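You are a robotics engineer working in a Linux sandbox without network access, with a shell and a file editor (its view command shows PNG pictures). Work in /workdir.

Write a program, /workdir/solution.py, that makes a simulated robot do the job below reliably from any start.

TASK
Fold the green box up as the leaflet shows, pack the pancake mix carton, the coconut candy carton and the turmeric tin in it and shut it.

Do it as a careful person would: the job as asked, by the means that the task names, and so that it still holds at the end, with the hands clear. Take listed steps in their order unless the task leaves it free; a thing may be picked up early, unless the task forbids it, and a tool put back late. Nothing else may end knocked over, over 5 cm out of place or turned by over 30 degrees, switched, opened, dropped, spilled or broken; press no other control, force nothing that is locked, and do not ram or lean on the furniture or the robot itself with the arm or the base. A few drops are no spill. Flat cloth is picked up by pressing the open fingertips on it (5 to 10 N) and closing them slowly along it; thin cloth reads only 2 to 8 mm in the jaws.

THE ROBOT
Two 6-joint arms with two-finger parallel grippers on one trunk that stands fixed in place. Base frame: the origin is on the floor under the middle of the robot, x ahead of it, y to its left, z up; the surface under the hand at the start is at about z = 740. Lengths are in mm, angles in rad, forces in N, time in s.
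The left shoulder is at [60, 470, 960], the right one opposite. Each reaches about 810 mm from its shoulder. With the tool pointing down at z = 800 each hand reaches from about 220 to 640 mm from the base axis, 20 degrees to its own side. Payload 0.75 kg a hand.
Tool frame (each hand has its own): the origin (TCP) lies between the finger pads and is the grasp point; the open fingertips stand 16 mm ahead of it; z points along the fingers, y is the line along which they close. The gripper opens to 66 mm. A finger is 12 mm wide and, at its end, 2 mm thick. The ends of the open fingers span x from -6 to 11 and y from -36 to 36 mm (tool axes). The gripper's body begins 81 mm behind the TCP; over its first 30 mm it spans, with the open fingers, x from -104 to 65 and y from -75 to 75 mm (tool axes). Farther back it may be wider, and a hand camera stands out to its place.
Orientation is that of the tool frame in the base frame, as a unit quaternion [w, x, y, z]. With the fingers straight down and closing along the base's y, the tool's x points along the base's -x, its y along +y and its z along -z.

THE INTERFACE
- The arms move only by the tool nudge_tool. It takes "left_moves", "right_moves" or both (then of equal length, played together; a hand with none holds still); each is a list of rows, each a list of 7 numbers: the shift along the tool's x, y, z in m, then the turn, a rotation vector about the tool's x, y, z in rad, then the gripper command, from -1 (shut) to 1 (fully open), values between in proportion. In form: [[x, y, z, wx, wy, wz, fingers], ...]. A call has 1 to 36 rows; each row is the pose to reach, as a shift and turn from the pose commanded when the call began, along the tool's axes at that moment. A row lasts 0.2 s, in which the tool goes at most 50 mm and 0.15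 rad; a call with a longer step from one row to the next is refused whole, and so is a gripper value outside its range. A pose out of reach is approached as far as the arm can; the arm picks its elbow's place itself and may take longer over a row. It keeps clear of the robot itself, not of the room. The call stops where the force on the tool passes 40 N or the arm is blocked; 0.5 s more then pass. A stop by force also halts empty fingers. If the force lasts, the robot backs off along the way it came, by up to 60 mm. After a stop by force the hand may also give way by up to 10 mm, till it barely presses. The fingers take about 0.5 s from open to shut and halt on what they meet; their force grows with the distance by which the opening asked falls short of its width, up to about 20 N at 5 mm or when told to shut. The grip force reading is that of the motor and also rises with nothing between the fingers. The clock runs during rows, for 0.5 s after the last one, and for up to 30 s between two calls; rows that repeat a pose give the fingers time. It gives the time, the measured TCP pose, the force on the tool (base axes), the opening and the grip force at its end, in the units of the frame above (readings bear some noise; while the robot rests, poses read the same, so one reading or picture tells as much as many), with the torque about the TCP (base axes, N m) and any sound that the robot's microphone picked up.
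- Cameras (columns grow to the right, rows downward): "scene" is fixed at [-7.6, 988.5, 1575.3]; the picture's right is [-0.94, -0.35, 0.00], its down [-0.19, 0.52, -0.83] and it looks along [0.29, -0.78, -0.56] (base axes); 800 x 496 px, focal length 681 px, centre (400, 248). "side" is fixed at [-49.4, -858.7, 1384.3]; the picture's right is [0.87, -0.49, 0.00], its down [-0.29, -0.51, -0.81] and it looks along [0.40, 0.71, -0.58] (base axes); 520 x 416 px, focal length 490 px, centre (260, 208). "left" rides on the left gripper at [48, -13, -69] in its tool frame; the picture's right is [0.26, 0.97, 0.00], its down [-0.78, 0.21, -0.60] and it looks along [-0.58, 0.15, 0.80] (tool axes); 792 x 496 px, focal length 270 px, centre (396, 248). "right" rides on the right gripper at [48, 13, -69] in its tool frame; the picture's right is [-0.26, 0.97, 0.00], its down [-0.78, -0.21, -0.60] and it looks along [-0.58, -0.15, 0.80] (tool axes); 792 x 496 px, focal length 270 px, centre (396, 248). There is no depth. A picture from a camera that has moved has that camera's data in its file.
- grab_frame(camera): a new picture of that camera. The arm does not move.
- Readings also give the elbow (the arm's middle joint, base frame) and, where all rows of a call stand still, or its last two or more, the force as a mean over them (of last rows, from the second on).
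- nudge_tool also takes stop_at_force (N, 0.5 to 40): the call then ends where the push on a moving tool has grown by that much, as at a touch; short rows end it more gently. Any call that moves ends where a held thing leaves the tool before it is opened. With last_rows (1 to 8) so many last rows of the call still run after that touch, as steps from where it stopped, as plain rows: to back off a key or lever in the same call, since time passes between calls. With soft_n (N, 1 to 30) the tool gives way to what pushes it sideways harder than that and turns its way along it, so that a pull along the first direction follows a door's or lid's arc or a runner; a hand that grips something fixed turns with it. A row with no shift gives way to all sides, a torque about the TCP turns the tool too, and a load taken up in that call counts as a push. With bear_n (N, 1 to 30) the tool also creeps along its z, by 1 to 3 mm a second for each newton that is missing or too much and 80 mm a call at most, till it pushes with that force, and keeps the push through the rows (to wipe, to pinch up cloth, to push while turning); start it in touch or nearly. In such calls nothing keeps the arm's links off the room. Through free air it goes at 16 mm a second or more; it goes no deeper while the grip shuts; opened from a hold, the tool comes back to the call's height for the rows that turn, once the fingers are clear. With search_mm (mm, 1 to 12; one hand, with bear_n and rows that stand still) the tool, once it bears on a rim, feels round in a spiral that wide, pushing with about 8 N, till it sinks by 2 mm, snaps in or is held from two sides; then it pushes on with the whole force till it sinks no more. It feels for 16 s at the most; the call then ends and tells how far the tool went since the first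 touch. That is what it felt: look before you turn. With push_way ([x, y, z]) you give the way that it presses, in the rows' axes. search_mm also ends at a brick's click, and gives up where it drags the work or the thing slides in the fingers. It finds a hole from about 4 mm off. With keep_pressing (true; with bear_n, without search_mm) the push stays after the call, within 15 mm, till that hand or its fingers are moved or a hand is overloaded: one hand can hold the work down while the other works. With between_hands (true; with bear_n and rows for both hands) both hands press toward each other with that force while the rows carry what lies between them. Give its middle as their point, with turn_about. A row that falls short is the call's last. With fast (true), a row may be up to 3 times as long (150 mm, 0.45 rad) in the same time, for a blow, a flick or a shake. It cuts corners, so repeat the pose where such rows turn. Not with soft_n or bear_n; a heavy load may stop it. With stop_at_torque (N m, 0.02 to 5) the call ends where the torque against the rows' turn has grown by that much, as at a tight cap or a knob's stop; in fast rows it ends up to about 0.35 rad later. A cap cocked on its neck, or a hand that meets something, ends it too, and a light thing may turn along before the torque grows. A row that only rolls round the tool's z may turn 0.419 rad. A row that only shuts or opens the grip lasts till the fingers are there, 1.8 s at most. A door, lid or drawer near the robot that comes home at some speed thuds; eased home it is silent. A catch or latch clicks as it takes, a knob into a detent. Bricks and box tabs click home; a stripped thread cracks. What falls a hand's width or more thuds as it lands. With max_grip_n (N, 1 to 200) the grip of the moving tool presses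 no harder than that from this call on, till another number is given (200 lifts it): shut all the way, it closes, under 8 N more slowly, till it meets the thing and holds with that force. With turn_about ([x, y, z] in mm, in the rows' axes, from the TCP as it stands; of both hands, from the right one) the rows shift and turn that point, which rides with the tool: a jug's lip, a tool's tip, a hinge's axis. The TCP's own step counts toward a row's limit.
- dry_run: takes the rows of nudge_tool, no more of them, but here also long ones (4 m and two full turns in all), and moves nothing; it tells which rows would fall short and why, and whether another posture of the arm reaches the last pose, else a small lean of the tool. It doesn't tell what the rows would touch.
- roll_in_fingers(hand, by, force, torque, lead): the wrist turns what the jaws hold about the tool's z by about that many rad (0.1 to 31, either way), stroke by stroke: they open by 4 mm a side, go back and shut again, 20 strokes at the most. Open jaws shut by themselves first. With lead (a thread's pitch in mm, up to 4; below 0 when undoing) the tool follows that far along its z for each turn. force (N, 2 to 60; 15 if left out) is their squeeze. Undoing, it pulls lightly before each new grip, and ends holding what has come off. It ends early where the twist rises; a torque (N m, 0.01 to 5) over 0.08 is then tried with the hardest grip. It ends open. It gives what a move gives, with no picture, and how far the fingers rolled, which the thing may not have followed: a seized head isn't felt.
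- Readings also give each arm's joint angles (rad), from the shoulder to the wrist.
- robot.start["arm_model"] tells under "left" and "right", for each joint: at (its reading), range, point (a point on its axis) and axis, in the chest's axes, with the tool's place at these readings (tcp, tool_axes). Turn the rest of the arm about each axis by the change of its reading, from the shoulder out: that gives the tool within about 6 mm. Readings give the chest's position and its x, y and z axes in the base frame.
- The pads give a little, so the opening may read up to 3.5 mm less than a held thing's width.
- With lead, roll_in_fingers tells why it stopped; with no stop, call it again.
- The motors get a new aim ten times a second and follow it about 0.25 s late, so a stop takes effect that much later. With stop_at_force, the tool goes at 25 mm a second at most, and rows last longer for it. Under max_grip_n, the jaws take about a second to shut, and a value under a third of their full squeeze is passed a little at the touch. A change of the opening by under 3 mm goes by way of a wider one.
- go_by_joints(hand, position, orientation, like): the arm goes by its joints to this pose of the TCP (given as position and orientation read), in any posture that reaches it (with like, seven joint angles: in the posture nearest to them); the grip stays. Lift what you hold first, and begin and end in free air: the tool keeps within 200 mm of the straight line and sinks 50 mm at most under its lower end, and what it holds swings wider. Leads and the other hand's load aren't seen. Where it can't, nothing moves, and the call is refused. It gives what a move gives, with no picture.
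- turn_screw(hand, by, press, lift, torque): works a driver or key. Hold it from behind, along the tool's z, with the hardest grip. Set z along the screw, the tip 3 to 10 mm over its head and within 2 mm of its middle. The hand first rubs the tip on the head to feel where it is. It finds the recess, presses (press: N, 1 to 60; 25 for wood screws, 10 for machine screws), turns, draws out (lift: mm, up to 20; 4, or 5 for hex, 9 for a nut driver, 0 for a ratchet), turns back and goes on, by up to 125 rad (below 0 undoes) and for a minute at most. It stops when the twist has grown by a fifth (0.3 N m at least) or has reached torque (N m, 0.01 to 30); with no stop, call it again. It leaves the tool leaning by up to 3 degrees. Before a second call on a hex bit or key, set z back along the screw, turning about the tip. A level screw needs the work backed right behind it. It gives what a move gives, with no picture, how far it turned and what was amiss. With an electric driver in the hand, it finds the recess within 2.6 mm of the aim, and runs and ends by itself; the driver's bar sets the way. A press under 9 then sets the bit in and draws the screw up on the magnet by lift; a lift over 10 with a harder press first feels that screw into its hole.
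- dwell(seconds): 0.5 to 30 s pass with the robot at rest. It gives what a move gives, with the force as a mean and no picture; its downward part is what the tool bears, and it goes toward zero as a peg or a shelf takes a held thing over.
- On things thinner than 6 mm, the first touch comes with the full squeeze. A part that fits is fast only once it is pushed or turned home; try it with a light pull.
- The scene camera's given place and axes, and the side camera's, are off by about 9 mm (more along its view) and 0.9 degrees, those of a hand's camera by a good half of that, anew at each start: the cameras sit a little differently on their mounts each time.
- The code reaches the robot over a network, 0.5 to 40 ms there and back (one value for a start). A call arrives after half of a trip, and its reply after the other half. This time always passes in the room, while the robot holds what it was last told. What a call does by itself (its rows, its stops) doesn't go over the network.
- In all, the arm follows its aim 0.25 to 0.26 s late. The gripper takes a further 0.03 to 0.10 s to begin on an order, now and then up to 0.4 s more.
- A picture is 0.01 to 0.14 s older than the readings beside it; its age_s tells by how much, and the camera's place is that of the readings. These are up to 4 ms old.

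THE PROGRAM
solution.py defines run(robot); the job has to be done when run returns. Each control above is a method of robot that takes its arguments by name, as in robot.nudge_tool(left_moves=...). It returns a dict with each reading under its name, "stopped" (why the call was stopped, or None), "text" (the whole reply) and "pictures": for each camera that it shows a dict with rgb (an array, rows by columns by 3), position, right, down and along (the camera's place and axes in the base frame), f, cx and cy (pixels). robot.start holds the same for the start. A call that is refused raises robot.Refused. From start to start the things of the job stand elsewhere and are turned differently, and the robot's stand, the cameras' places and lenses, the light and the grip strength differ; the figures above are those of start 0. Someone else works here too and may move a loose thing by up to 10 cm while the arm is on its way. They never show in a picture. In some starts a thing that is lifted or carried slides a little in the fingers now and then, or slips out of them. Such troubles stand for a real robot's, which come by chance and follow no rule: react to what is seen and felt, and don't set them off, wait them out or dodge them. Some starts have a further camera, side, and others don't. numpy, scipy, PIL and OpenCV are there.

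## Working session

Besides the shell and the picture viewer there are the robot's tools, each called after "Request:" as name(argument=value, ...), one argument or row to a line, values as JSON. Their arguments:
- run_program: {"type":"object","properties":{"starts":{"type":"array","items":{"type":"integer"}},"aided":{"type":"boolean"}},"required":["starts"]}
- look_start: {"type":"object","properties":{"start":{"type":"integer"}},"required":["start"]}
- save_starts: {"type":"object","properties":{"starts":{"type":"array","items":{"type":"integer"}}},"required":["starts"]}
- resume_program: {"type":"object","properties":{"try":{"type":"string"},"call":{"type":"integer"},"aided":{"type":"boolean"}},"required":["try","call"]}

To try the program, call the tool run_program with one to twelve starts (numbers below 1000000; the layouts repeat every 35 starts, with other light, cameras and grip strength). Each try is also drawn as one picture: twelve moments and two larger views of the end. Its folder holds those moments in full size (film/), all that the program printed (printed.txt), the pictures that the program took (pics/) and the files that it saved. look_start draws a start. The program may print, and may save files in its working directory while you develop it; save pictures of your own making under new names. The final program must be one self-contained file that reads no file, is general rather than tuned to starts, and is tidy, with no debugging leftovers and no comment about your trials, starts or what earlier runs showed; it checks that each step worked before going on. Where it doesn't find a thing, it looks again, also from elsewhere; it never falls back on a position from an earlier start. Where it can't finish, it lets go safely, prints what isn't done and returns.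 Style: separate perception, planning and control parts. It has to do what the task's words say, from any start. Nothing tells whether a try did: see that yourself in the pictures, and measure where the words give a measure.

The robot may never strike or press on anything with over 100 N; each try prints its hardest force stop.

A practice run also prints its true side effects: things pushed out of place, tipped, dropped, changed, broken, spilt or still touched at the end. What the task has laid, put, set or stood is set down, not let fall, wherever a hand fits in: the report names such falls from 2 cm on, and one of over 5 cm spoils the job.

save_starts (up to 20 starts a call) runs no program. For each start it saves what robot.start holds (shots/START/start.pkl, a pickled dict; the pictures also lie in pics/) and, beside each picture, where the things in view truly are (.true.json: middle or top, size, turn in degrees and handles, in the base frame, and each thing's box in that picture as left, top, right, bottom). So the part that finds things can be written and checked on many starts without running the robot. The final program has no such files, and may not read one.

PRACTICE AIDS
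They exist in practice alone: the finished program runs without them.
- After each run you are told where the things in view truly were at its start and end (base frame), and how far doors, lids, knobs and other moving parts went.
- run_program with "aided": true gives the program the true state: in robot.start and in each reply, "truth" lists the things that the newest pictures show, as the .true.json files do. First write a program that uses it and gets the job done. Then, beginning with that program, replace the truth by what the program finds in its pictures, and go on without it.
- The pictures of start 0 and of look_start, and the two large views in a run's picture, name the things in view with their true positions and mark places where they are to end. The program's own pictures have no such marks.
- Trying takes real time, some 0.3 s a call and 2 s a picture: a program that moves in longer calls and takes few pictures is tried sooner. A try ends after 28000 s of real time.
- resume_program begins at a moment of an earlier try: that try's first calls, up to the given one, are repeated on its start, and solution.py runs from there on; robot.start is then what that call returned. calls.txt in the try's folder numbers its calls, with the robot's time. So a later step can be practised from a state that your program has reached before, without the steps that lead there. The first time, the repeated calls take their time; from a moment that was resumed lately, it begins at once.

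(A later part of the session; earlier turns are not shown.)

```bash
cd /workdir; for s in 067_start3 067_start5 068_start12; do echo "=== $s"; awk '/== lid/{f=1} f' runs/$s/log.txt | cut -c1-260 | head -48; done; cat dev/e30.py; grep -lE "FAIL|Trouble|Error" tmp/lay_*.txt
```

```text
=== 067_start3
== lid 10 -1 0 -1 [ 35. -25.  27.] [-0.16 -0.62 -0.77]
  misfit 0.007
  SEE k75 BAD [-1.4 -9.5] -0.6 
pinched w1.8 [0, 3, 57, 98, 101] [388.  30.] -180 {'left': [[-129.0, 25.0], [-129.0, 25.0]], 'right': [[241.0, 26.0], [243.0, 25.0]]} [[-1.0, 12.0], [-1.0, 2.0]]
lifted w1.8 [57, 24, 39, 98, 101] [384.  24.] 177 {'left': [[-129.0, 27.0], [-129.0, 27.0]], 'right': [[41.0, 246.0], [42.0, 246.0]]} [[-0.0, 13.0], [6.0, -8.0]]
  misfit 0.007
  SEE k76 BAD [-1.1 -1.4] -0.6 back 21:-8 lid 15:+10 ~flap 48:+14
rest [21, 15, 48, 98, 101] [387.  28.] -180 {'left': [[-129.0, 25.0], [-129.0, 25.0]], 'right': [[155.0, 225.0], [195.0, 228.0]]} [[1.0, 12.0], [1.0, -2.0]]
pushed [21, 29, 48, 98, 101] [387.  28.] -180 {'left': [[-129.0, 25.0], [-129.0, 25.0]], 'right': [[124.0, 174.0], [124.0, 174.0]]} [[0.0, 12.0], [0.0, -2.0]]
pushed [49, 57, 48, 98, 101] [387.  28.] -180 {'left': [[-129.0, 25.0], [-129.0, 25.0]], 'right': [[-9.0, 197.0], [-9.0, 197.0]]} [[1.0, 11.0], [3.0, 1.0]]
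pushed [49, 65, 48, 104, 105] [396.  36.] -175 {'left': [[-128.0, 25.0], [-128.0, 25.0]], 'right': [[-57.0, 178.0], [-57.0, 178.0]]} [[-6.0, 15.0], [19.0, 14.0]]
  misfit 0.007
  SEE k77 BAD [ 0.2 23.7] -0.0 ~back 60:+30 ~lid 64:-27 ~flap 48:+14 ~nbe 111:-25 ~fbe 111:-23
lower [60, 64, 65, 106, 105] [396. 119.] -177 {'left': [[-91.0, 106.0], [-91.0, 106.0]], 'right': [[-39.0, 143.0], [-39.0, 143.0]]} [[-6.0, -2.0], [17.0, 15.0]]
braced [40, 44, 65, 98, 100] [395. 143.] -177 {'left': [[-63.0, 107.0], [-63.0, 107.0]], 'right': [[47.0, 76.0], [98.0, 34.0]]} [[1.0, -1.0], [-2.0, -1.0]]
  misfit 0.067
  SEE k78 BAD [-1.2  5. ] -0.8 ~back 40:+50 lid 44:+31
  plan tucking the flap in 0.0
tuck [40, 42, 60, 98, 100] [395. 143.] -177 {'left': [[-163.0, 179.0], [-113.0, 165.0]], 'right': [[49.0, 76.0], [99.0, 34.0]]} [[1.0, 2.0], [-2.0, -1.0]]
tuck [40, 42, 60, 98, 100] [395. 143.] -177 {'left': [[-190.0, 133.0], [-138.0, 135.0]], 'right': [[49.0, 76.0], [99.0, 35.0]]} [[4.0, 0.0], [-1.0, -2.0]]
tuck [40, 42, 60, 98, 100] [395. 143.] -177 {'left': [[-197.0, 103.0], [-149.0, 116.0]], 'right': [[49.0, 76.0], [100.0, 35.0]]} [[2.0, -1.0], [-1.0, -1.0]]
tuck [40, 42, 60, 98, 100] [395. 143.] -177 {'left': [[-185.0, 91.0], [-147.0, 113.0]], 'right': [[49.0, 77.0], [100.0, 35.0]]} [[-0.0, 2.0], [-1.0, -2.0]]
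tuck [40, 42, 60, 98, 100] [395. 143.] -177 {'left': [[-169.0, 88.0], [-144.0, 114.0]], 'right': [[49.0, 77.0], [99.0, 35.0]]} [[0.0, 2.0], [-1.0, -2.0]]
tuck [40, 42, 60, 98, 100] [395. 143.] -177 {'left': [[-171.0, 68.0], [-149.0, 96.0]], 'right': [[49.0, 78.0], [99.0, 36.0]]} [[1.0, 1.0], [-0.0, -1.0]]
tuck [40, 41, 60, 98, 100] [395. 143.] -177 {'left': [[-174.0, 64.0], [-153.0, 84.0]], 'right': [[50.0, 77.0], [101.0, 35.0]]} [[-1.0, -2.0], [1.0, -2.0]]
shut [40, 41, 60, 98, 100] [395. 143.] -177 {'left': [[-235.0, 26.0], [-171.0, 41.0]], 'right': [[50.0, 78.0], [100.0, 36.0]]} [[0.0, -0.0], [-0.0, -3.0]]
end [44, 40, 60, 98, 100] [395. 143.] -178 {'left': [[-228.0, 83.0], [-164.0, 100.0]], 'right': [[49.0, 126.0], [99.0, 84.0]]} [[0.0, -3.0], [1.0, -2.0]]
  misfit 0.005
  SEE k79  [-0.2  1.2] -0.2 back 25:-2 lid 26:+2 flap 60:-2 nw 98:-1 fw 100:+2
STATE t1477 [394. 141.] -178 {'front': 89, 'top': 90, 'inner': 90, 'back': 23, 'lid': 28, 'flap': 58, 'ns': 93, 'nfe': 89, 'nbe': 86, 'nw': 97, 'fs': 93, 'ffe': 89, 'fbe': 89, 'fw': 103}
  misfit 0.013
  SEE k80  [-0.2 -0. ] -0.2 
  misfit 0.025
  SEE k81  [1.1 0.1] -0.4 
STATE t1520 [390.  30.] -179 {'front': 89, 'top': 90, 'inner': 90, 'back': 23, 'lid': 28, 'flap': 58, 'ns': 93, 'nfe': 89, 'nbe': 86, 'nw': 97, 'fs': 93, 'ffe': 89, 'fbe': 89, 'fw': 103}
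  plan raising the lid 4.4
  plan raising the lid 0.0
  plan holding the box 3.8
== lid 10 -1 0 -1 [ 35. -25.  27.] [ 0.12 -0.63 -0.77]
  misfit 0.005
  SEE k82  [1.3 0.1] -0.5 
rest [25, 25, 60, 98, 100] [392.  31.] -179 {'left': [[-120.0, 25.0], [-120.0, 25.0]], 'right': [[283.0, 142.0], [346.0, 142.0]]} [[-2.0, 11.0], [-0.0, 0.0]]
pushed [37, 38, 60, 98, 100] [392.  31.] -179 {'left': [[-119.0, 25.0], [-119.0, 25.0]], 'right': [[87.0, 194.0], [87.0, 194.0]]} [[-1.0, 11.0], [2.0, 1.0]]
pushed [50, 61, 60, 98, 100] [392.  31.] -179 {'left': [[-119.0, 25.0], [-119.0, 25.0]], 'right': [[-20.0, 193.0], [-20.0, 193.0]]} [[-2.0, 12.0], [3.0, 0.0]]
pushed [57, 64, 60, 100, 101] [401.  41.] -173 {'left': [[-118.0, 25.0], [-118.0, 25.0]], 'right': [[-53.0, 179.0], [-53.0, 179.0]]} [[-6.0, 15.0], [18.0, 15.0]]
  misfit 0.005
  SEE k83 BAD [-0.5 27.2] -0.6 ~back 58:+32 ~lid 63:-26 ~nbe 108:-23 ~fbe 110:-21
lower [58, 63, 76, 101, 101] [393. 134.] -169 {'left': [[-77.0, 102.0], [-77.0, 102.0]], 'right': [[-31.0, 142.0], [-31.0, 142.0]]} [[-7.0, -4.0], [17.0, 16.0]]
=== 067_start5
== lid 10 -1 0 -1 [ 35. -25.  27.] [-0.16 -0.62 -0.77]
  misfit 0.003
  SEE k59 BAD [  1.4 -10.3] -1.0 
pinched w1.9 [0, 3, 51, 98, 102] [387.  30.] -179 {'left': [[-124.0, 26.0], [-124.0, 26.0]], 'right': [[244.0, 22.0], [245.0, 21.0]]} [[-1.0, 15.0], [-2.0, 1.0]]
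lifted w1.9 [59, 21, 34, 98, 101] [387.  27.] 180 {'left': [[-125.0, 27.0], [-125.0, 27.0]], 'right': [[46.0, 243.0], [47.0, 244.0]]} [[-1.0, 16.0], [5.0, -8.0]]
  misfit 0.002
  SEE k60 BAD [-0.5 -0.1] -1.0 back 22:-11 lid 14:+14
rest [22, 14, 48, 98, 101] [387.  29.] -179 {'left': [[-124.0, 26.0], [-124.0, 26.0]], 'right': [[166.0, 226.0], [205.0, 224.0]]} [[-0.0, 14.0], [-0.0, -2.0]]
pushed [22, 28, 48, 98, 101] [387.  29.] -179 {'left': [[-124.0, 26.0], [-124.0, 26.0]], 'right': [[126.0, 172.0], [126.0, 172.0]]} [[-0.0, 15.0], [0.0, -2.0]]
pushed [22, 56, 48, 98, 101] [387.  29.] -179 {'left': [[-124.0, 26.0], [-124.0, 26.0]], 'right': [[-7.0, 197.0], [-7.0, 197.0]]} [[0.0, 16.0], [3.0, 1.0]]
pushed [22, 63, 48, 103, 107] [391.  32.] -177 {'left': [[-125.0, 26.0], [-125.0, 26.0]], 'right': [[-61.0, 173.0], [-61.0, 173.0]]} [[-3.0, 16.0], [15.0, 12.0]]
  misfit 0.026
  SEE k61  [0.5 0.2] -1.3 ~back 63:+27 ~lid 62:-25 ~nbe 121:-32 ~fbe 115:-30
lower [64, 62, 61, 105, 107] [392. 106.] -178 {'left': [[-98.0, 107.0], [-98.0, 107.0]], 'right': [[-39.0, 136.0], [-39.0, 136.0]]} [[-5.0, -2.0], [12.0, 14.0]]
braced [46, 46, 61, 98, 101] [392. 122.] -179 {'left': [[-81.0, 108.0], [-81.0, 108.0]], 'right': [[39.0, 76.0], [89.0, 34.0]]} [[1.0, -2.0], [-1.0, -2.0]]
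  misfit 0.096
  SEE k62 BAD [-2.9  0.9] -0.5 ~back 46:+44 lid 45:+21
  plan tucking the flap in 0.0
tuck [47, 42, 59, 98, 101] [392. 123.] -179 {'left': [[-162.0, 182.0], [-112.0, 169.0]], 'right': [[41.0, 76.0], [92.0, 34.0]]} [[5.0, -0.0], [-1.0, -1.0]]
tuck [47, 42, 59, 98, 101] [392. 123.] -179 {'left': [[-189.0, 132.0], [-137.0, 135.0]], 'right': [[41.0, 76.0], [92.0, 34.0]]} [[3.0, -1.0], [-1.0, -2.0]]
tuck [47, 42, 59, 98, 101] [392. 123.] -179 {'left': [[-195.0, 102.0], [-147.0, 114.0]], 'right': [[41.0, 76.0], [92.0, 35.0]]} [[2.0, -1.0], [-2.0, -1.0]]
tuck [47, 42, 59, 98, 101] [392. 123.] -179 {'left': [[-182.0, 91.0], [-144.0, 114.0]], 'right': [[41.0, 76.0], [92.0, 35.0]]} [[0.0, 1.0], [-0.0, -2.0]]
tuck [47, 42, 59, 98, 101] [392. 123.] -179 {'left': [[-165.0, 90.0], [-141.0, 117.0]], 'right': [[41.0, 77.0], [92.0, 35.0]]} [[1.0, 1.0], [1.0, -0.0]]
tuck [47, 42, 59, 98, 101] [392. 123.] -179 {'left': [[-167.0, 69.0], [-146.0, 98.0]], 'right': [[41.0, 77.0], [92.0, 36.0]]} [[1.0, 2.0], [-0.0, -2.0]]
tuck [47, 42, 59, 98, 101] [392. 123.] -179 {'left': [[-170.0, 65.0], [-149.0, 85.0]], 'right': [[41.0, 77.0], [92.0, 36.0]]} [[-0.0, -4.0], [-0.0, -1.0]]
shut [47, 42, 59, 98, 101] [392. 123.] -179 {'left': [[-231.0, 26.0], [-170.0, 41.0]], 'right': [[41.0, 78.0], [92.0, 36.0]]} [[-0.0, 1.0], [-0.0, -1.0]]
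end [50, 39, 59, 98, 101] [393. 123.] -179 {'left': [[-226.0, 83.0], [-165.0, 100.0]], 'right': [[40.0, 125.0], [90.0, 83.0]]} [[-0.0, -3.0], [0.0, -2.0]]
  misfit 0.005
  SEE k63 BAD [-0.1  0.1] -0.6 back 26:-25 lid 22:+40 flap 59:-60 nw 98:-2 fw 101:+3
STATE t1099 [393. 123.] -179 {'front': 89, 'top': 90, 'inner': 90, 'back': 26, 'lid': 22, 'flap': 59, 'ns': 92, 'nfe': 88, 'nbe': 89, 'nw': 98, 'fs': 92, 'ffe': 91, 'fbe': 85, 'fw': 101}
  misfit 0.004
  SEE k64  [-0.2 -0. ] -0.3 
  misfit 0.007
  SEE k65  [-2.1  2.3] -0.4 
STATE t1136 [388.  29.] -180 {'front': 89, 'top': 90, 'inner': 90, 'back': 26, 'lid': 22, 'flap': 59, 'ns': 92, 'nfe': 88, 'nbe': 89, 'nw': 98, 'fs': 92, 'ffe': 91, 'fbe': 85, 'fw': 101}
  plan raising the lid 4.8
  plan raising the lid 0.0
  plan holding the box 3.8
== lid 10 -1 0 -1 [ 35. -25.  27.] [ 0.11 -0.63 -0.77]
  misfit 0.004
  SEE k66  [-2.4  3.3] -0.4 
rest [25, 21, 59, 98, 101] [387.  31.] -179 {'left': [[-115.0, 27.0], [-115.0, 27.0]], 'right': [[285.0, 142.0], [348.0, 142.0]]} [[-5.0, 12.0], [1.0, 1.0]]
pushed [37, 33, 59, 98, 101] [387.  31.] -179 {'left': [[-115.0, 27.0], [-115.0, 27.0]], 'right': [[102.0, 189.0], [102.0, 189.0]]} [[-1.0, 11.0], [1.0, -2.0]]
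pushed [52, 56, 59, 98, 101] [387.  31.] -179 {'left': [[-115.0, 27.0], [-115.0, 27.0]], 'right': [[-12.0, 191.0], [-12.0, 191.0]]} [[-2.0, 10.0], [2.0, 0.0]]
pushed [59, 63, 59, 99, 101] [394.  38.] -174 {'left': [[-114.0, 26.0], [-114.0, 26.0]], 'right': [[-50.0, 171.0], [-50.0, 171.0]]} [[-7.0, 12.0], [17.0, 14.0]]
  misfit 0.027
  SEE k67 BAD [-0.1 19.5] -1.2 ~back 61:+29 ~lid 62:-25 ~nbe 111:-22 ~fbe 106:-21
lower [62, 62, 68, 99, 102] [386. 120.] -171 {'left': [[-82.0, 107.0], [-82.0, 107.0]], 'right': [[-32.0, 137.0], [-32.0, 137.0]]} [[-4.0, -2.0], [15.0, 15.0]]
=== 068_start12
== lid 10 -1 0 -1 [ 35. -25.  27.] [ 0.12 -0.63 -0.77]
  misfit 0.009
  SEE k31 BAD [  1.  -11.9] 0.6 
pinched w1.7 [0, 3, 54, 98, 100] [388.  33.] -180 {'left': [[-123.0, 26.0], [-123.0, 26.0]], 'right': [[244.0, 22.0], [246.0, 21.0]]} [[-1.0, 14.0], [-1.0, 1.0]]
lifted w1.7 [57, 24, 36, 98, 100] [387.  30.] 179 {'left': [[-124.0, 27.0], [-124.0, 27.0]], 'right': [[45.0, 242.0], [46.0, 243.0]]} [[-0.0, 14.0], [2.0, -6.0]]
  misfit 0.020
  SEE k32 BAD [-1.5 -2.7] 0.5 back 22:-12 lid 15:+13 ~flap 47:+11
rest [22, 15, 47, 98, 100] [388.  31.] -180 {'left': [[-125.0, 26.0], [-125.0, 26.0]], 'right': [[160.0, 223.0], [200.0, 223.0]]} [[-1.0, 15.0], [0.0, -2.0]]
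pushed [34, 29, 47, 98, 100] [388.  31.] -180 {'left': [[-125.0, 26.0], [-125.0, 26.0]], 'right': [[123.0, 172.0], [123.0, 172.0]]} [[-0.0, 14.0], [1.0, -2.0]]
pushed [49, 57, 47, 98, 100] [388.  31.] -180 {'left': [[-125.0, 26.0], [-125.0, 26.0]], 'right': [[-8.0, 195.0], [-8.0, 195.0]]} [[0.0, 14.0], [3.0, 0.0]]
pushed [60, 64, 48, 104, 105] [394.  37.] -176 {'left': [[-124.0, 26.0], [-124.0, 26.0]], 'right': [[-56.0, 173.0], [-56.0, 173.0]]} [[-5.0, 16.0], [17.0, 13.0]]
  misfit 0.015
  SEE k33 BAD [-3.1 20.6] -0.1 ~back 61:+29 ~lid 63:-26 ~flap 48:+10 ~nbe 116:-25 ~fbe 116:-27
lower [61, 63, 63, 105, 105] [390. 124.] -173 {'left': [[-86.0, 107.0], [-86.0, 107.0]], 'right': [[-31.0, 133.0], [-31.0, 133.0]]} [[-3.0, -2.0], [12.0, 12.0]]
braced [43, 39, 59, 98, 100] [387. 141.] -171 {'left': [[-71.0, 107.0], [-71.0, 107.0]], 'right': [[47.0, 70.0], [97.0, 29.0]]} [[1.0, -2.0], [-2.0, -1.0]]
  misfit 0.111
  SEE k34 BAD [-4.2  4.5] -1.1 ~back 43:+47 lid 38:+31
  plan tucking the flap in 0.0
tuck [43, 37, 59, 98, 100] [387. 141.] -171 {'left': [[-163.0, 181.0], [-113.0, 167.0]], 'right': [[48.0, 69.0], [99.0, 28.0]]} [[1.0, 1.0], [-1.0, -1.0]]
tuck [43, 37, 59, 98, 100] [387. 141.] -171 {'left': [[-191.0, 132.0], [-139.0, 134.0]], 'right': [[48.0, 70.0], [99.0, 28.0]]} [[3.0, -1.0], [-0.0, -3.0]]
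tuck [43, 37, 59, 98, 100] [387. 141.] -171 {'left': [[-196.0, 102.0], [-148.0, 115.0]], 'right': [[48.0, 70.0], [99.0, 29.0]]} [[3.0, -0.0], [-0.0, -2.0]]
tuck [43, 37, 59, 98, 100] [387. 141.] -171 {'left': [[-184.0, 89.0], [-147.0, 112.0]], 'right': [[48.0, 71.0], [99.0, 29.0]]} [[0.0, 1.0], [-1.0, -2.0]]
tuck [43, 37, 59, 98, 100] [387. 141.] -171 {'left': [[-166.0, 90.0], [-142.0, 116.0]], 'right': [[49.0, 71.0], [99.0, 30.0]]} [[1.0, 2.0], [0.0, -2.0]]
tuck [43, 37, 59, 98, 100] [387. 141.] -171 {'left': [[-168.0, 69.0], [-147.0, 98.0]], 'right': [[49.0, 71.0], [99.0, 30.0]]} [[1.0, 1.0], [-0.0, -1.0]]
tuck [43, 37, 59, 98, 100] [387. 141.] -171 {'left': [[-171.0, 66.0], [-150.0, 86.0]], 'right': [[49.0, 71.0], [100.0, 30.0]]} [[-0.0, -3.0], [1.0, -2.0]]
shut [43, 37, 59, 98, 100] [387. 141.] -171 {'left': [[-235.0, 26.0], [-171.0, 42.0]], 'right': [[49.0, 72.0], [100.0, 31.0]]} [[-0.0, 1.0], [-1.0, -1.0]]
end [46, 38, 59, 98, 100] [386. 141.] -172 {'left': [[-227.0, 84.0], [-164.0, 101.0]], 'right': [[49.0, 121.0], [99.0, 79.0]]} [[-0.0, -3.0], [-0.0, -2.0]]
  misfit 0.015
  SEE k35 BAD [-0.4  2.2] -0.1 back 25:+1 lid 23:+7 flap 59:-57 nw 98:-83 fw 100:+3
STATE t1094 [386. 142.] -172 {'front': 90, 'top': 90, 'inner': 90, 'back': 25, 'lid': 23, 'flap': 59, 'ns': 90, 'nfe': 90, 'nbe': 90, 'nw': 98, 'fs': 90, 'ffe': 90, 'fbe': 89, 'fw': 100}
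  misfit 0.012
  SEE k36  [1.  1.2] 0.2 
  misfit 0.072
  SEE k37  [ 0.7 -0.4] -0.1 
STATE t1127 [387.  32.] -179 {'front': 90, 'top': 90, 'inner': 90, 'back': 25, 'lid': 23, 'flap': 59, 'ns': 90, 'nfe': 90, 'nbe': 90, 'nw': 98, 'fs': 90, 'ffe': 90, 'fbe': 89, 'fw': 100}
  plan raising the lid 5.2
  plan raising the lid 0.0
  plan holding the box 3.8
== lid 10 -1 0 -1 [ 35. -25.  27.] [ 0.11 -0.63 -0.77]
  misfit 0.062
  SEE k38  [-0. -0.] -0.2 
rest [25, 22, 59, 98, 100] [387.  31.] -179 {'left': [[-117.0, 26.0], [-117.0, 26.0]], 'right': [[285.0, 141.0], [348.0, 141.0]]} [[-3.0, 15.0], [-0.0, 2.0]]
pushed [37, 35, 59, 98, 100] [387.  31.] -179 {'left': [[-116.0, 26.0], [-116.0, 26.0]], 'right': [[97.0, 189.0], [97.0, 189.0]]} [[-1.0, 15.0], [-0.0, -2.0]]
pushed [51, 58, 59, 98, 100] [387.  31.] -179 {'left': [[-116.0, 26.0], [-116.0, 26.0]], 'right': [[-17.0, 190.0], [-17.0, 190.0]]} [[-0.0, 15.0], [3.0, 0.0]]
pushed [60, 63, 59, 100, 100] [394.  39.] -175 {'left': [[-115.0, 25.0], [-115.0, 25.0]], 'right': [[-54.0, 174.0], [-54.0, 174.0]]} [[-7.0, 16.0], [18.0, 15.0]]
  misfit 0.011
  SEE k39 BAD [-1.7 21.6] 0.4 ~back 61:+29 ~lid 62:-25 ~nbe 113:-23 ~fbe 114:-25
lower [62, 62, 67, 102, 102] [392. 121.] -171 {'left': [[-84.0, 106.0], [-84.0, 106.0]], 'right': [[-33.0, 138.0], [-33.0, 138.0]]} [[-5.0, -2.0], [14.0, 15.0]]
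def run(robot):
    rep=Job.report
    Job.report=lambda s,t,*a:rep(s,t,*a) if t not in('down',) else None
    resumed=robot.start['t']>5
    J=job(robot,'066_start12') if resumed else Job(Spy(robot)); H=J.hands
    try:
        if resumed:
            J.pins={'right':(Way(H['right'].goal,0.0),22,13)}
            S=Stance(J.box,'front',0,0,1)
            for n in family('front'): J.expect(n,90)
            J.attempt('tabs',family('front'),J.fix_tabs,S); J.let_up('right'); J.locate()
        else:
            mock_job(J,robot) if os.environ.get('MOCK') else J.survey()
        J.fold_tray() if not resumed else 0
        J.fold_lid(); J.pack_goods(); J.shut_box()
    except Failed as e: say('FAIL',e)
    say('END t%.0f'%H.reply['t'],short(true_box(H)))
tmp/lay_6.txt
```

```bash
cd /workdir; pkill -f mem.log; sed -n '/^def lid_point/,$p' src/c_planning.py | head -150; grep -n "LID_\|^SCOOP\|^RAMP\|^AJAR\|PRECREASED" src/c_planning.py src/a_model.py | head -20; sed -n '/^class Stance/,/^def /p' src/c_planning.py
```

```text
def lid_point(angle, radius, under=CARD / 2):
    """A point on the lid's outer face, with the back wall and then the lid folded by so many degrees in all."""
    return polar(WALL, min(angle, 90)) + polar(radius, angle, under)


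def flap_point(angle, flap, radius, under=CARD / 2):
    return lid_point(angle, FLAP_HINGE - LID_HINGE, 0) + polar(radius, angle + flap, under)


def spanning(stance, inner, outer, push=(0, 0)):
    """The way point that sets the two fingertips on two points."""
    span = outer - inner
    return stance.way(stance.INNER, *inner, np.degrees(np.arctan2(span[1], span[0])), np.linalg.norm(span), push)


def lifting_ways(stance, flap, angles, width=0.0):
    """The fingers hold the flap and carry the lid up through some angles."""
    return [stance.way(stance.MIDDLE, *(flap_point(a, flap - a / 5, 24, 0) - polar(a / 30, a)),
                       a + flap - a / 5 - 90, width) for a in angles]


def pushing_ways(stance, angles):
    """The shut fingers push the lid over from behind: first at its corner, then farther in."""
    ways = []
    for a in angles:
        tip = lid_point(a, np.interp(a, (72, 115), (158, 125)), 3.5)
        if a < 72:
            tip = lid_point(a, FLAP_HINGE - LID_HINGE, 3.5) - polar(25, 72)
        ways.append(stance.way(stance.INNER, *tip, -45, 0.0, polar(2, a + 90)))
    return ways


def bracing_ways(stance):
    """One fingertip slides down the lid toward its hinge, and the other gets behind the back wall."""
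    ways = [stance.way(stance.INNER, *lid_point(LID_HELD, s), -40, width, polar(300 / s, LID_HELD + 90))
            for s, width in ((100, 30.0), (70, OPEN), (52, OPEN))]
    return ways


def tucking_ways(stance):
    """One fingertip holds the lid down while the other folds the flap in and leads it behind the front wall."""
    return [spanning(stance, flap_point(a, flap, radius), lid_point(a, 160), (push, 0)) for a, flap, radius, push in (
        (135, 50, 33, 0), (150, 55, 33, 0), (158, 62, 33, 0), (159, 85, 33, 3), (159, 108, 33, 7),
        (166, 108, 32, 7), (171, 106, 22, 7))]


def plan_lid(arms, box, obstacles):
    """The right hand's stances for lifting and for pushing the lid, and the left hand's hold on the box meanwhile."""
    flap, stances, swept = np.degrees(box.angles["flap"]), [], []
    for path in (lambda s: lifting_ways(s, flap, (0, 40, LID_LIFTED)),
                 lambda s: pushing_ways(s, (25, 60, 90, 125, LID_HELD)) + bracing_ways(s)):
        options = [(abs(lean) / 20, path(stance), stance) for lean, flip in product(range(-30, 31, 10), (1, -1))
                   for stance in [Stance(box, "back", 0, lean, flip)]]
        stance, balls = best_of(rank(arms["right"], options, [(obstacles, 15, 0)]), "raising the lid")
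        stances.append(stance)
    lid = np.vstack([card_balls(box.folded({"back": rad(90), "lid": rad(a)}), family("lid")) for a in (0, 20, 40)])
    avoid = [(lid, 20, 0), (standing_balls(box, family("back")), 5, 0), (obstacles, 15, 0)]
    return *stances, plan_carton_pin(arms, box, avoid)


def plan_carton_pin(arms, box, avoid):
    """How the left hand holds the packed box down by the carton in it."""
    carton = GOODS["pancake mix carton"]
    spots = [((x / 50) ** 2, apply(box.place @ carton.berth, (x, 0, carton.size[2]))) for x in (-45, -25, 0)]
    return best_of(rank(arms["left"], pin_options(arms["left"], spots), avoid), "holding the box")[0]


def plan_tuck(arms, box, obstacles):
    options = [(abs(lean) / 15, tucking_ways(stance), stance) for lean, flip in product(range(-30, 31, 10), (1, -1))
               for stance in [Stance(box, "back", 0, lean, flip)]]
    return best_of(rank(arms["left"], options, [(obstacles, 15, 0)]), "tucking the flap in")[0]
src/c_planning.py:7:SCOOP, RAMP = -11.0, -32.0
src/c_planning.py:8:EAR_GRIPPED, EAR_LEVER, EAR_FOLDED, PRECREASED = -12.0, 28.0, 80.0, 22.0
src/c_planning.py:10:LID_SET, LID_LIFTED, LID_HELD = 80.0, 75.0, 150.0
src/c_planning.py:344:                + bending_ways(stance, (0, 40, LID_SET)), stance)
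src/c_planning.py:541:    return lid_point(angle, FLAP_HINGE - LID_HINGE, 0) + polar(radius, angle + flap, under)
src/c_planning.py:562:            tip = lid_point(a, FLAP_HINGE - LID_HINGE, 3.5) - polar(25, 72)
src/c_planning.py:569:    ways = [stance.way(stance.INNER, *lid_point(LID_HELD, s), -40, width, polar(300 / s, LID_HELD + 90))
src/c_planning.py:584:    for path in (lambda s: lifting_ways(s, flap, (0, 40, LID_LIFTED)),
src/c_planning.py:585:                 lambda s: pushing_ways(s, (25, 60, 90, 125, LID_HELD)) + bracing_ways(s)):
src/a_model.py:196:TOP_HINGE, INNER_HINGE, LID_HINGE, FLAP_HINGE = -149.5, -156.3, 149.6, 332.5
src/a_model.py:238:        "back": Panel("floor", (0, HALF_DEPTH), (0, 1), both([(89.5, HALF_DEPTH), (89.5, LID_HINGE)])),
src/a_model.py:239:        "lid": Panel("back", (0, LID_HINGE), (0, 1), both([(WING_HINGE, LID_HINGE), (WING_HINGE, FLAP_HINGE)])),
class Stance:
    """A hand that works in the plane across a crease, with its fingers closing in that plane.

    Places are given outward from the crease and upward. A tilt turns the hand in the sense of the
    fold; the lean along the crease and the side that the camera is on stay fixed.
    """

    INNER, MIDDLE, OUTER = -1, 0, 1

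    def __init__(self, box, name, along, lean, flip):
        panel = PANELS[name]
        axes = np.array([panel.outward, -panel.axis, Z]).T
        self.frame = box.frames()[panel.parent] @ pose(panel.pivot - along * panel.axis, axes)
        self.name, self.along, self.lean, self.flip = name, along, lean, flip
        rim = np.vstack([PANELS[n].edge_points for n in family(name)]) - panel.pivot
        self.length = (rim @ panel.outward)[np.abs(rim @ panel.axis + along) < 4].max()
        self.rotation = turn(X * rad(lean)) @ np.array([flip * Y, flip * X, -Z]).T
        self.corner = TIP[0] - TIP_HALF * np.sign(np.round(self.rotation[2, 0], 2))

    def on(self, box):
        """The same stance where the box now lies."""
        return Stance(box, self.name, self.along, self.lean, self.flip)

    @property
    def ear(self):
        """The nearer ear of the side that is worked on."""
        return self.name.replace("side", "back ear" if self.along * PANELS[self.name].axis[1] < 0 else "front ear")

    def edge(self, degrees):
        """Where the underside of the panel's free edge is."""
        return polar(self.length, degrees, CARD / 2)

    def tip(self, finger, width):
        return np.array([self.corner, self.flip * finger * width / 2, 16.0])

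    def way(self, finger, out, up, tilt, width=OPEN, push=(0, 0)):
        R, tip = turn(-Y * rad(tilt)) @ self.rotation, self.tip(finger, width)
        return Way(self.frame @ pose((out, 0, up) - R @ tip, R), width, self.frame[:3, [0, 2]] @ push, tip)

    def place(self, T, finger, width=OPEN):
        """Where a fingertip is, outward and upward, for a tool pose."""
        return apply(inverse(self.frame) @ T, self.tip(finger, width))[[0, 2]]

    def across(self, force):
        return force @ self.frame[:3, [0, 2]]


def polar(radius, degrees, under=0.0):
```

```bash
cd /workdir; sed -n '/^class Panel/,/^class Good/p' src/a_model.py | head -150; grep -E "FAIL|Trouble|Error" tmp/lay_6.txt
```

```text
class Panel:
    """One stiff piece of the blank, with the crease that joins it to its parent."""

    def __init__(self, parent, pivot, outward, outline):
        self.parent = parent
        self.pivot = np.array([*pivot, CARD / 2])
        self.outward = np.array([*outward, 0.0])
        self.axis = np.cross(self.outward, Z)
        corners = np.array(outline, float)
        following = np.roll(corners, -1, axis=0)
        if np.sum(corners[:, 0] * following[:, 1] - corners[:, 1] * following[:, 0]) < 0:
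            corners = corners[::-1]
        self.corners = np.c_[corners, np.zeros(len(corners))]
        points, normals = [], []
        for a, b in zip(self.corners, np.roll(self.corners, -1, axis=0)):
            for step in np.arange(3.0, np.linalg.norm(b - a) - 2.9, 5.0):
                points.append(a + step * unit(b - a))
                normals.append(np.cross(unit(b - a), Z))
        self.edge_points, self.edge_normals = np.array(points), np.array(normals)
        grid = np.array(list(product(*(np.arange(c.min() + 3.3, c.max(), 7.0) for c in corners.T), [CARD / 2])))
        self.face_points = grid[self.holds(grid)]

    def holds(self, points):
        """Which points of the flat blank's frame lie on this panel, by the hull of its outline."""
        hull = cv2.convexHull(self.corners[:, :2].astype(np.float32))[:, 0]
        outward = (np.roll(hull, -1, axis=0) - hull)[:, ::-1] * (1, -1)
        return np.all(points[..., :2] @ outward.T <= np.sum(hull * outward, axis=1), axis=-1)


def make_panels():
    def both(half):
        return half + [(-x, y) for x, y in reversed(half)]

    panels = {
        "floor": Panel(None, (0, 0), (0, 1), both([(HALF_WIDTH, -HALF_DEPTH), (HALF_WIDTH, HALF_DEPTH)])),
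        "front": Panel("floor", (0, -HALF_DEPTH), (0, -1), both([(91.5, -HALF_DEPTH), (91.5, TOP_HINGE)])),
        "top": Panel("front", (0, TOP_HINGE), (0, -1), both([(89.3, TOP_HINGE), (89.3, INNER_HINGE)])),
        "inner": Panel("top", (0, INNER_HINGE), (0, -1), both(
            [(89.2, INNER_HINGE), (86.4, -207.3), (68, -207.3), (66, -210.3), (35, -210.3), (33, -207.3)])),
        "back": Panel("floor", (0, HALF_DEPTH), (0, 1), both([(89.5, HALF_DEPTH), (89.5, LID_HINGE)])),
        "lid": Panel("back", (0, LID_HINGE), (0, 1), both([(WING_HINGE, LID_HINGE), (WING_HINGE, FLAP_HINGE)])),
        "flap": Panel("lid", (0, FLAP_HINGE), (0, 1), both([(82.2, FLAP_HINGE), (70, 377)])),
    }
    for s, name in ((1, "near"), (-1, "far")):
        def mirrored(outline, sy=1):
            return [(s * x, sy * y) for x, y in outline]

        ear = [(94.0, EAR_HINGE), (143, EAR_HINGE), (143, 133.3), (133.6, 152.4), (94.0, 152.4)]
        panels[name + " side"] = Panel("floor", (s * HALF_WIDTH, 0), (s, 0), mirrored(
            [(HALF_WIDTH, -EAR_HINGE), (144.9, -EAR_HINGE), (144.9, EAR_HINGE), (HALF_WIDTH, EAR_HINGE)]))
        panels[name + " front ear"] = Panel(name + " side", (s * 118.7, -EAR_HINGE), (0, -1), mirrored(ear, -1))
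        panels[name + " back ear"] = Panel(name + " side", (s * 118.7, EAR_HINGE), (0, 1), mirrored(ear))
        panels[name + " wing"] = Panel("lid", (s * WING_HINGE, 255.0), (s, 0), mirrored(
            [(WING_HINGE, 153.3), (101, 162), (113.5, 175.7), (121.8, 188.5), (129, 202.5), (129, 308.7),
             (WING_HINGE, 325.8)]))
    return panels


PANELS = make_panels()
TRAVEL = {"side": (0, 105), "ear": (-54, 108), "front": (0, 93), "top": (0, 96), "inner": (0, 111),
          "back": (0, 92), "lid": (0, 94), "wing": (0, 111), "flap": (0, 99)}


class Box:
    """Where the box lies and how far each crease is folded, from 0 when flat."""

    def __init__(self, place, angles=None):
        self.place = place
        self.angles = dict.fromkeys(PANELS, 0.0) | (angles or {})

    def folded(self, angles):
        return Box(self.place, self.angles | angles)

    def frames(self):
        """For each panel, the motion from the flat blank's frame to the room."""
        frames = {}
        for name, panel in PANELS.items():
            before = frames[panel.parent] if panel.parent else self.place
            frames[name] = before @ about(panel.pivot, panel.axis * self.angles[name])
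        return frames

    @staticmethod
    def hangs_on(name, crease):
        while name and name != crease:
            name = PANELS[name].parent
        return name is not None


def family(name):
    return [n for n in PANELS if Box.hangs_on(n, name)]


def cut_edge(name):
    """The points of a panel's outline where the card ends, and their normals."""
    panel = PANELS[name]
    beyond = panel.edge_points + 1.5 * panel.edge_normals
    joined = [n for n in PANELS if n == panel.parent or PANELS[n].parent == name]
    free = ~np.any([PANELS[n].holds(beyond) for n in joined], axis=0)
    return panel.edge_points[free], panel.edge_normals[free]


CUT_EDGES = {name: cut_edge(name) for name in PANELS}


class Good:
Trouble with packing the coconut candy carton: no arm posture was found for carrying the coconut candy carton
Trouble with packing the coconut candy carton: no arm posture was found for carrying the coconut candy carton
Trouble with packing the coconut candy carton: no arm posture was found for carrying the coconut candy carton
FAIL the coconut candy carton could not be packed
```

```bash
cd /workdir; for s in 067_start11 067_start7; do echo "=== $s"; cut -c1-230 runs/$s/log.txt | grep -v "misfit\|plan " | head -62; done
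```

```text
=== 067_start11
survey 3130 [498.  35.] edge 332.0 leaflet [748.  24.]
  found pancake 2.2 [ 524. -464.]
  found coconut 2.08 [592. 412.]
  found turmeri 2.03 [484. 432.]
  spot pancake [0. 2.] 0.74
pancake right width 54.4 32.0 [ 520. -460.]
  lifted 54.4 [ 3.7 -0.5 -2.7]
  carried 54.4 [ 2.8  0.1 -3.1]
  carried 54.4 [ 3.4 -1.  -2.1]
  carried 54.4 [ 4.1  0.  -3.1]
  spot pancake [4. 1.] 0.74
  SEE k3  [0.1 0.2] 0.2 
STATE t99 [406.  17.] 171 {}
== far side right -76 30 1 pin [-90.   1.   1.] [ 0.63 -0.4  -0.67]
  SEE k4  [-1.  1.] 0.4 
  caught [404.  18.] 170  tip [52.3  1. ] w16 [7. 6.] [-1.  0. 18.]
  levered [394.  20.] 166 front=1 fbe=7 tip [31.5 30.6] w0 [ 4. -1.] [ 0.  1. 18.]
  SEE k5  [-0.3 -0. ] 0.6 fs 0:-1 fbe 7:+2
  caught [393.  20.] 166 front=1 fs=2 fbe=2 tip [51.7  0.7] w24 [4. 8.] [-0.  2. 20.]
  levered [387.  23.] 162 front=1 fs=11 fbe=22 tip [11.7 49.5] w11 [ 2. -1.] [-1.  2. 19.]
  SEE k6  [-1.4  1. ] 0.8 fs 11:+6 fbe 22:+1
  deep [382.  24.] 161 front=1 fs=15 fbe=22 tip [50.1  6.3] w23 [7. 3.] [-0.  1. 19.]
  raised [379.  25.] 160 front=1 fs=70 fbe=22 tip [19.4 42.1] w12 [ 7. -1.] [ 0.  1. 19.]
  SEE k7  [-1.6  1.5] 0.7 fs 70:+5
  swept [379.  25.] 160 front=1 fs=87 fbe=-38 tip [16.9 44.8] w48 [1. 6.] [-1.  1. 19.]
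  back [379.  25.] 160 front=1 fs=86 fbe=-10 tip [ 6.3 41.6] w49 [ 3. -3.] [-0. -0. 19.]
over tip [-26.2  33.8] r,u 42.7 -2.9 F [5. 7.] ang 131.7 [-3.  0.]
held tip [-20.4  25.5] r,u 32.6 -3.2 F [10. 27.] ang 134.3 [-3.  0.]
done tip [15.8 80.6] r,u 82.2 -0.9 F [ 0. -2.] ang 79.5 [-3.  0.]
  SEE k8 BAD [-1.   0.9] 0.5 fs 80:+13 ~ffe -1:-20 ~fbe -10:-11
STATE t220 [379.  25.] 160 {'fs': 80, 'ffe': -21, 'fbe': -21}
Trouble with placing the box: no arm posture was found for sliding the blank
  SEE k9  [-0.   0.9] 1.1 ~ffe -1:-20 ~fbe -10:-11
STATE t233 [379.  25.] 161 {'fs': 80, 'ffe': -21, 'fbe': -21}
Trouble with placing the box: no arm posture was found for sliding the blank
  SEE k10  [0.2 0.5] 1.1 ~ffe -1:-20 ~fbe -10:-11
STATE t237 [378.  25.] 161 {'fs': 80, 'ffe': -21, 'fbe': -21}
Trouble with placing the box: no arm posture was found for sliding the blank
  SEE k11  [0.2 0.9] 1.1 ~ffe -1:-20 ~fbe -10:-11
STATE t242 [378.  25.] 161 {'fs': 80, 'ffe': -21, 'fbe': -21}
== far side right -76 30 1 pin [-90.   1.   1.] [ 0.61 -0.43 -0.67]
  SEE k12  [-0.2  1.4] 0.9 ~ffe -1:-20 ~fbe -10:-11
  swept [379.  25.] 160 fs=93 ffe=-1 fbe=-35 tip [11.4 41.2] w48 [-1.  2.] [ 0.  0. 24.]
  back [379.  25.] 160 fs=91 ffe=-1 fbe=-10 tip [ 1.4 38.8] w48 [ 0. -2.] [ 0. -1. 24.]
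over tip [-28.1  30.8] r,u 41.6 -2.8 F [3. 5.] ang 136.2 [-1. -0.]
held tip [-31.3  18.5] r,u 36.3 -2.8 F [ 2. 23.] ang 153.9 [-2.  1.]
done tip [17.5 81.4] r,u 80.8 -19.9 F [ 1. -1.] ang 91.7 [-2.  1.]
  SEE k13  [-0.8  0.4] 0.7 fs 92:+0
STATE t293 [379.  26.] 161 {'fs': 92, 'ffe': -21, 'fbe': -21}
Trouble with placing the box: no arm posture was found for sliding the blank
  SEE k14  [0.1 1.6] 1.1 
STATE t305 [378.  25.] 161 {'fs': 92, 'ffe': -21, 'fbe': -21}
Trouble with placing the box: no arm posture was found for sliding the blank
  SEE k15  [0.2 1.5] 0.9 
STATE t310 [378.  25.] 161 {'fs': 92, 'ffe': -21, 'fbe': -21}
Trouble with placing the box: no arm posture was found for sliding the blank
  SEE k16  [0.7 1.7] 1.1 
STATE t314 [378.  25.] 161 {'fs': 92, 'ffe': -21, 'fbe': -21}
== near side left -76 30 1 pin [-105.    1.    1.] [ 0.08  0.64 -0.77]
  SEE k17  [0.1 0.4] 1.0 
  caught [381.  28.] 161 fs=92 ffe=-30 fbe=-24 tip [ 48.  -11.4] w60 [ 7. 15.] [-1. -4. 23.]
  levered [382.  28.] 161 ns=8 nfe=46 fs=92 ffe=-30 fbe=-24 tip [45.4 12.3] w50 [ 8. -0.] [-0. -3. 21.]
=== 067_start7
survey 2985 [454. 100.] edge 284.0 leaflet [640. -20.]
  found pancake 1.66 [ 528. -404.]
  found coconut 1.8 [540. 428.]
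  found turmeri 1.48 [312. 404.]
  spot pancake [-2. -2.] 0.57
pancake right width 54.3 32.9 [ 520. -440.]
  lifted 54.3 [ 3.9  1.  -3.4]
  carried 54.3 [ 4.4  0.5 -2.8]
  carried 54.3 [-2.2 -0.1  0.3]
  carried 54.3 [ 2.1 -0.1 -2.8]
  spot pancake [-1. -0.] 0.57
  SEE k3  [0.7 0.4] 0.3 
STATE t96 [404.  13.] 179 {}
  SEE k4  [ 0.4 -0.1] 0.1 
STATE t108 [402.  14.] 177 {}
== far side right -76 30 1 pin [-90.   1.   1.] [ 0.63 -0.4  -0.67]
  SEE k5  [0.1 1.8] 0.2 
  caught [401.  14.] 176 top=1 tip [50. -5.] w20 [5. 4.] [-1.  1. 24.]
  levered [396.  14.] 174 front=1 fs=20 fbe=44 tip [40.8 30.4] w14 [ 9. -2.] [-1.  1. 23.]
  SEE k6  [-0.2  2.6] 0.5 fs 3:+5 fbe 18:-4
  deep [396.  14.] 174 front=1 fs=3 fbe=18 tip [24.7  6.4] w0 [0. 1.] [ 0. -1. 22.]
  raised [396.  14.] 174 front=1 fs=3 fbe=18 tip [-9.7 46.6] w0 [ 5. -1.] [ 0. -0. 24.]
  SEE k7  [1.  1.3] 0.1 fs 3:-0
  SEE k8  [-0.2  2.3] 0.4 fs 3:+4
  deep [394.  14.] 174 front=1 fs=3 fbe=18 tip [25.6  2.7] w0 [2. 0.] [-0.  1. 23.]
  raised [394.  14.] 174 front=1 fs=3 fbe=18 tip [-7.7 46.8] w0 [ 4. -2.] [-0.  1. 23.]
  SEE k9  [0.6 1. ] -0.1 fs 3:+1
  SEE k10  [-0.5  2.2] 0.2 fs 3:+4
  deep [394.  14.] 174 front=1 fs=3 fbe=18 tip [25.   4.3] w0 [1. 0.] [-1. -0. 22.]
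  raised [394.  14.] 174 front=1 fs=3 fbe=18 tip [-10.6  46.8] w0 [ 4. -1.] [ 0.  1. 22.]
  SEE k11  [0.6 1.1] -0.1 fs 3:-0
  SEE k12  [-0.4  1.9] 0.2 fs 3:+3
  deep [394.  14.] 174 front=1 fs=3 fbe=18 tip [23.7  2.7] w0 [2. 1.] [-1.  1. 24.]
  raised [394.  14.] 174 front=1 fs=3 fbe=18 tip [-10.1  47.9] w0 [ 5. -2.] [ 0.  0. 23.]
  SEE k13  [0.7 1.1] -0.1 fs 3:-0
  SEE k14  [-0.5  2. ] 0.2 fs 3:+4
  deep [392.  14.] 173 front=1 fs=4 fbe=18 tip [52.7 -0.1] w28 [8. 0.] [-1.  1. 24.]
  raised [388.  15.] 173 front=1 fs=5 fbe=18 tip [-0.9 46.9] w0 [ 4. -2.] [-0.  1. 23.]
  SEE k15  [0.3 1.4] -0.1 fs 5:+1
  SEE k16  [-0.9  2.6] 0.1 fs 5:+5
  deep [385.  14.] 172 front=1 fs=7 fbe=18 tip [50.4  1.5] w26 [5. 1.] [-0.  1. 22.]
  raised [379.  14.] 170 front=1 fs=14 fbe=18 tip [ 9.  42.4] w12 [ 4. -2.] [-0. -1. 22.]
  SEE k17  [-0.1  0.9] 0.1 fs 14:+1
  SEE k18  [-1.7  0.7] 0.4 fs 14:+6
  deep [376.  14.] 169 front=1 fs=20 fbe=18 tip [47.6  5.2] w20 [6. 3.] [-1.  1. 23.]
  raised [374.  14.] 168 front=1 fs=80 fbe=18 tip [ 8.7 40.1] w2 [ 8. -4.] [-1.  1. 24.]
  SEE k19  [2.2 0.8] 0.3 fs 80:+1
  swept [373.  14.] 168 front=1 fs=90 fbe=18 tip [13.  42.1] w49 [0. 3.] [-0. -0. 23.]
  back [373.  14.] 168 front=1 fs=87 fbe=18 tip [ 5.2 40.7] w49 [ 2. -4.] [-1. -1. 23.]
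over tip [-29.3  33.1] r,u 44.2 -0.1 F [6. 0.] ang 131.6 [1. 0.]
held tip [-28.3  19.7] r,u 34.4 0.7 F [ 6. 27.] ang 144.1 [1. 1.]
done tip [16.7 81.6] r,u 82.6 -10.7 F [-1. -1.] ang 85.8 [1. 1.]
  SEE k20 BAD [4.9 2.1] 0.3 fs 86:+11 ~ffe -9:-12 ~fbe -11:-10
STATE t317 [373.  15.] 168 {'fs': 86, 'ffe': -21, 'fbe': -21}
  SEE k21  [-0.1  0.8] 0.7 ~ffe -9:-12 ~fbe -11:-10
STATE t336 [392.  15.] 172 {'fs': 86, 'ffe': -21, 'fbe': -21}
== near side left -76 30 1 pin [-120.    1.    1.] [ 0.1   0.64 -0.77]
  SEE k22  [-0.4 -0. ] 0.7 ~ffe -9:-12 ~fbe -11:-10
  caught [393.  16.] 172 top=1 fs=86 ffe=-9 fbe=-11 tip [ 48.  -10.9] w62 [ 6. 15.] [-0. -0. 23.]
  levered [394.  16.] 171 top=1 ns=10 nfe=42 fs=86 ffe=-9 fbe=-11 tip [46.2 14.3] w48 [ 9. -1.] [-0. -0. 22.]
  SEE k23  [-0.1  0.4] 0.6 ns 0:-0 nfe 16:+0 ~ffe -9:-12 ~fbe -11:-10
  caught [394.  16.] 172 top=1 nfe=15 fs=86 ffe=-9 fbe=-11 tip [ 45.  -10.7] w59 [1. 9.] [-0. -2. 22.]
```

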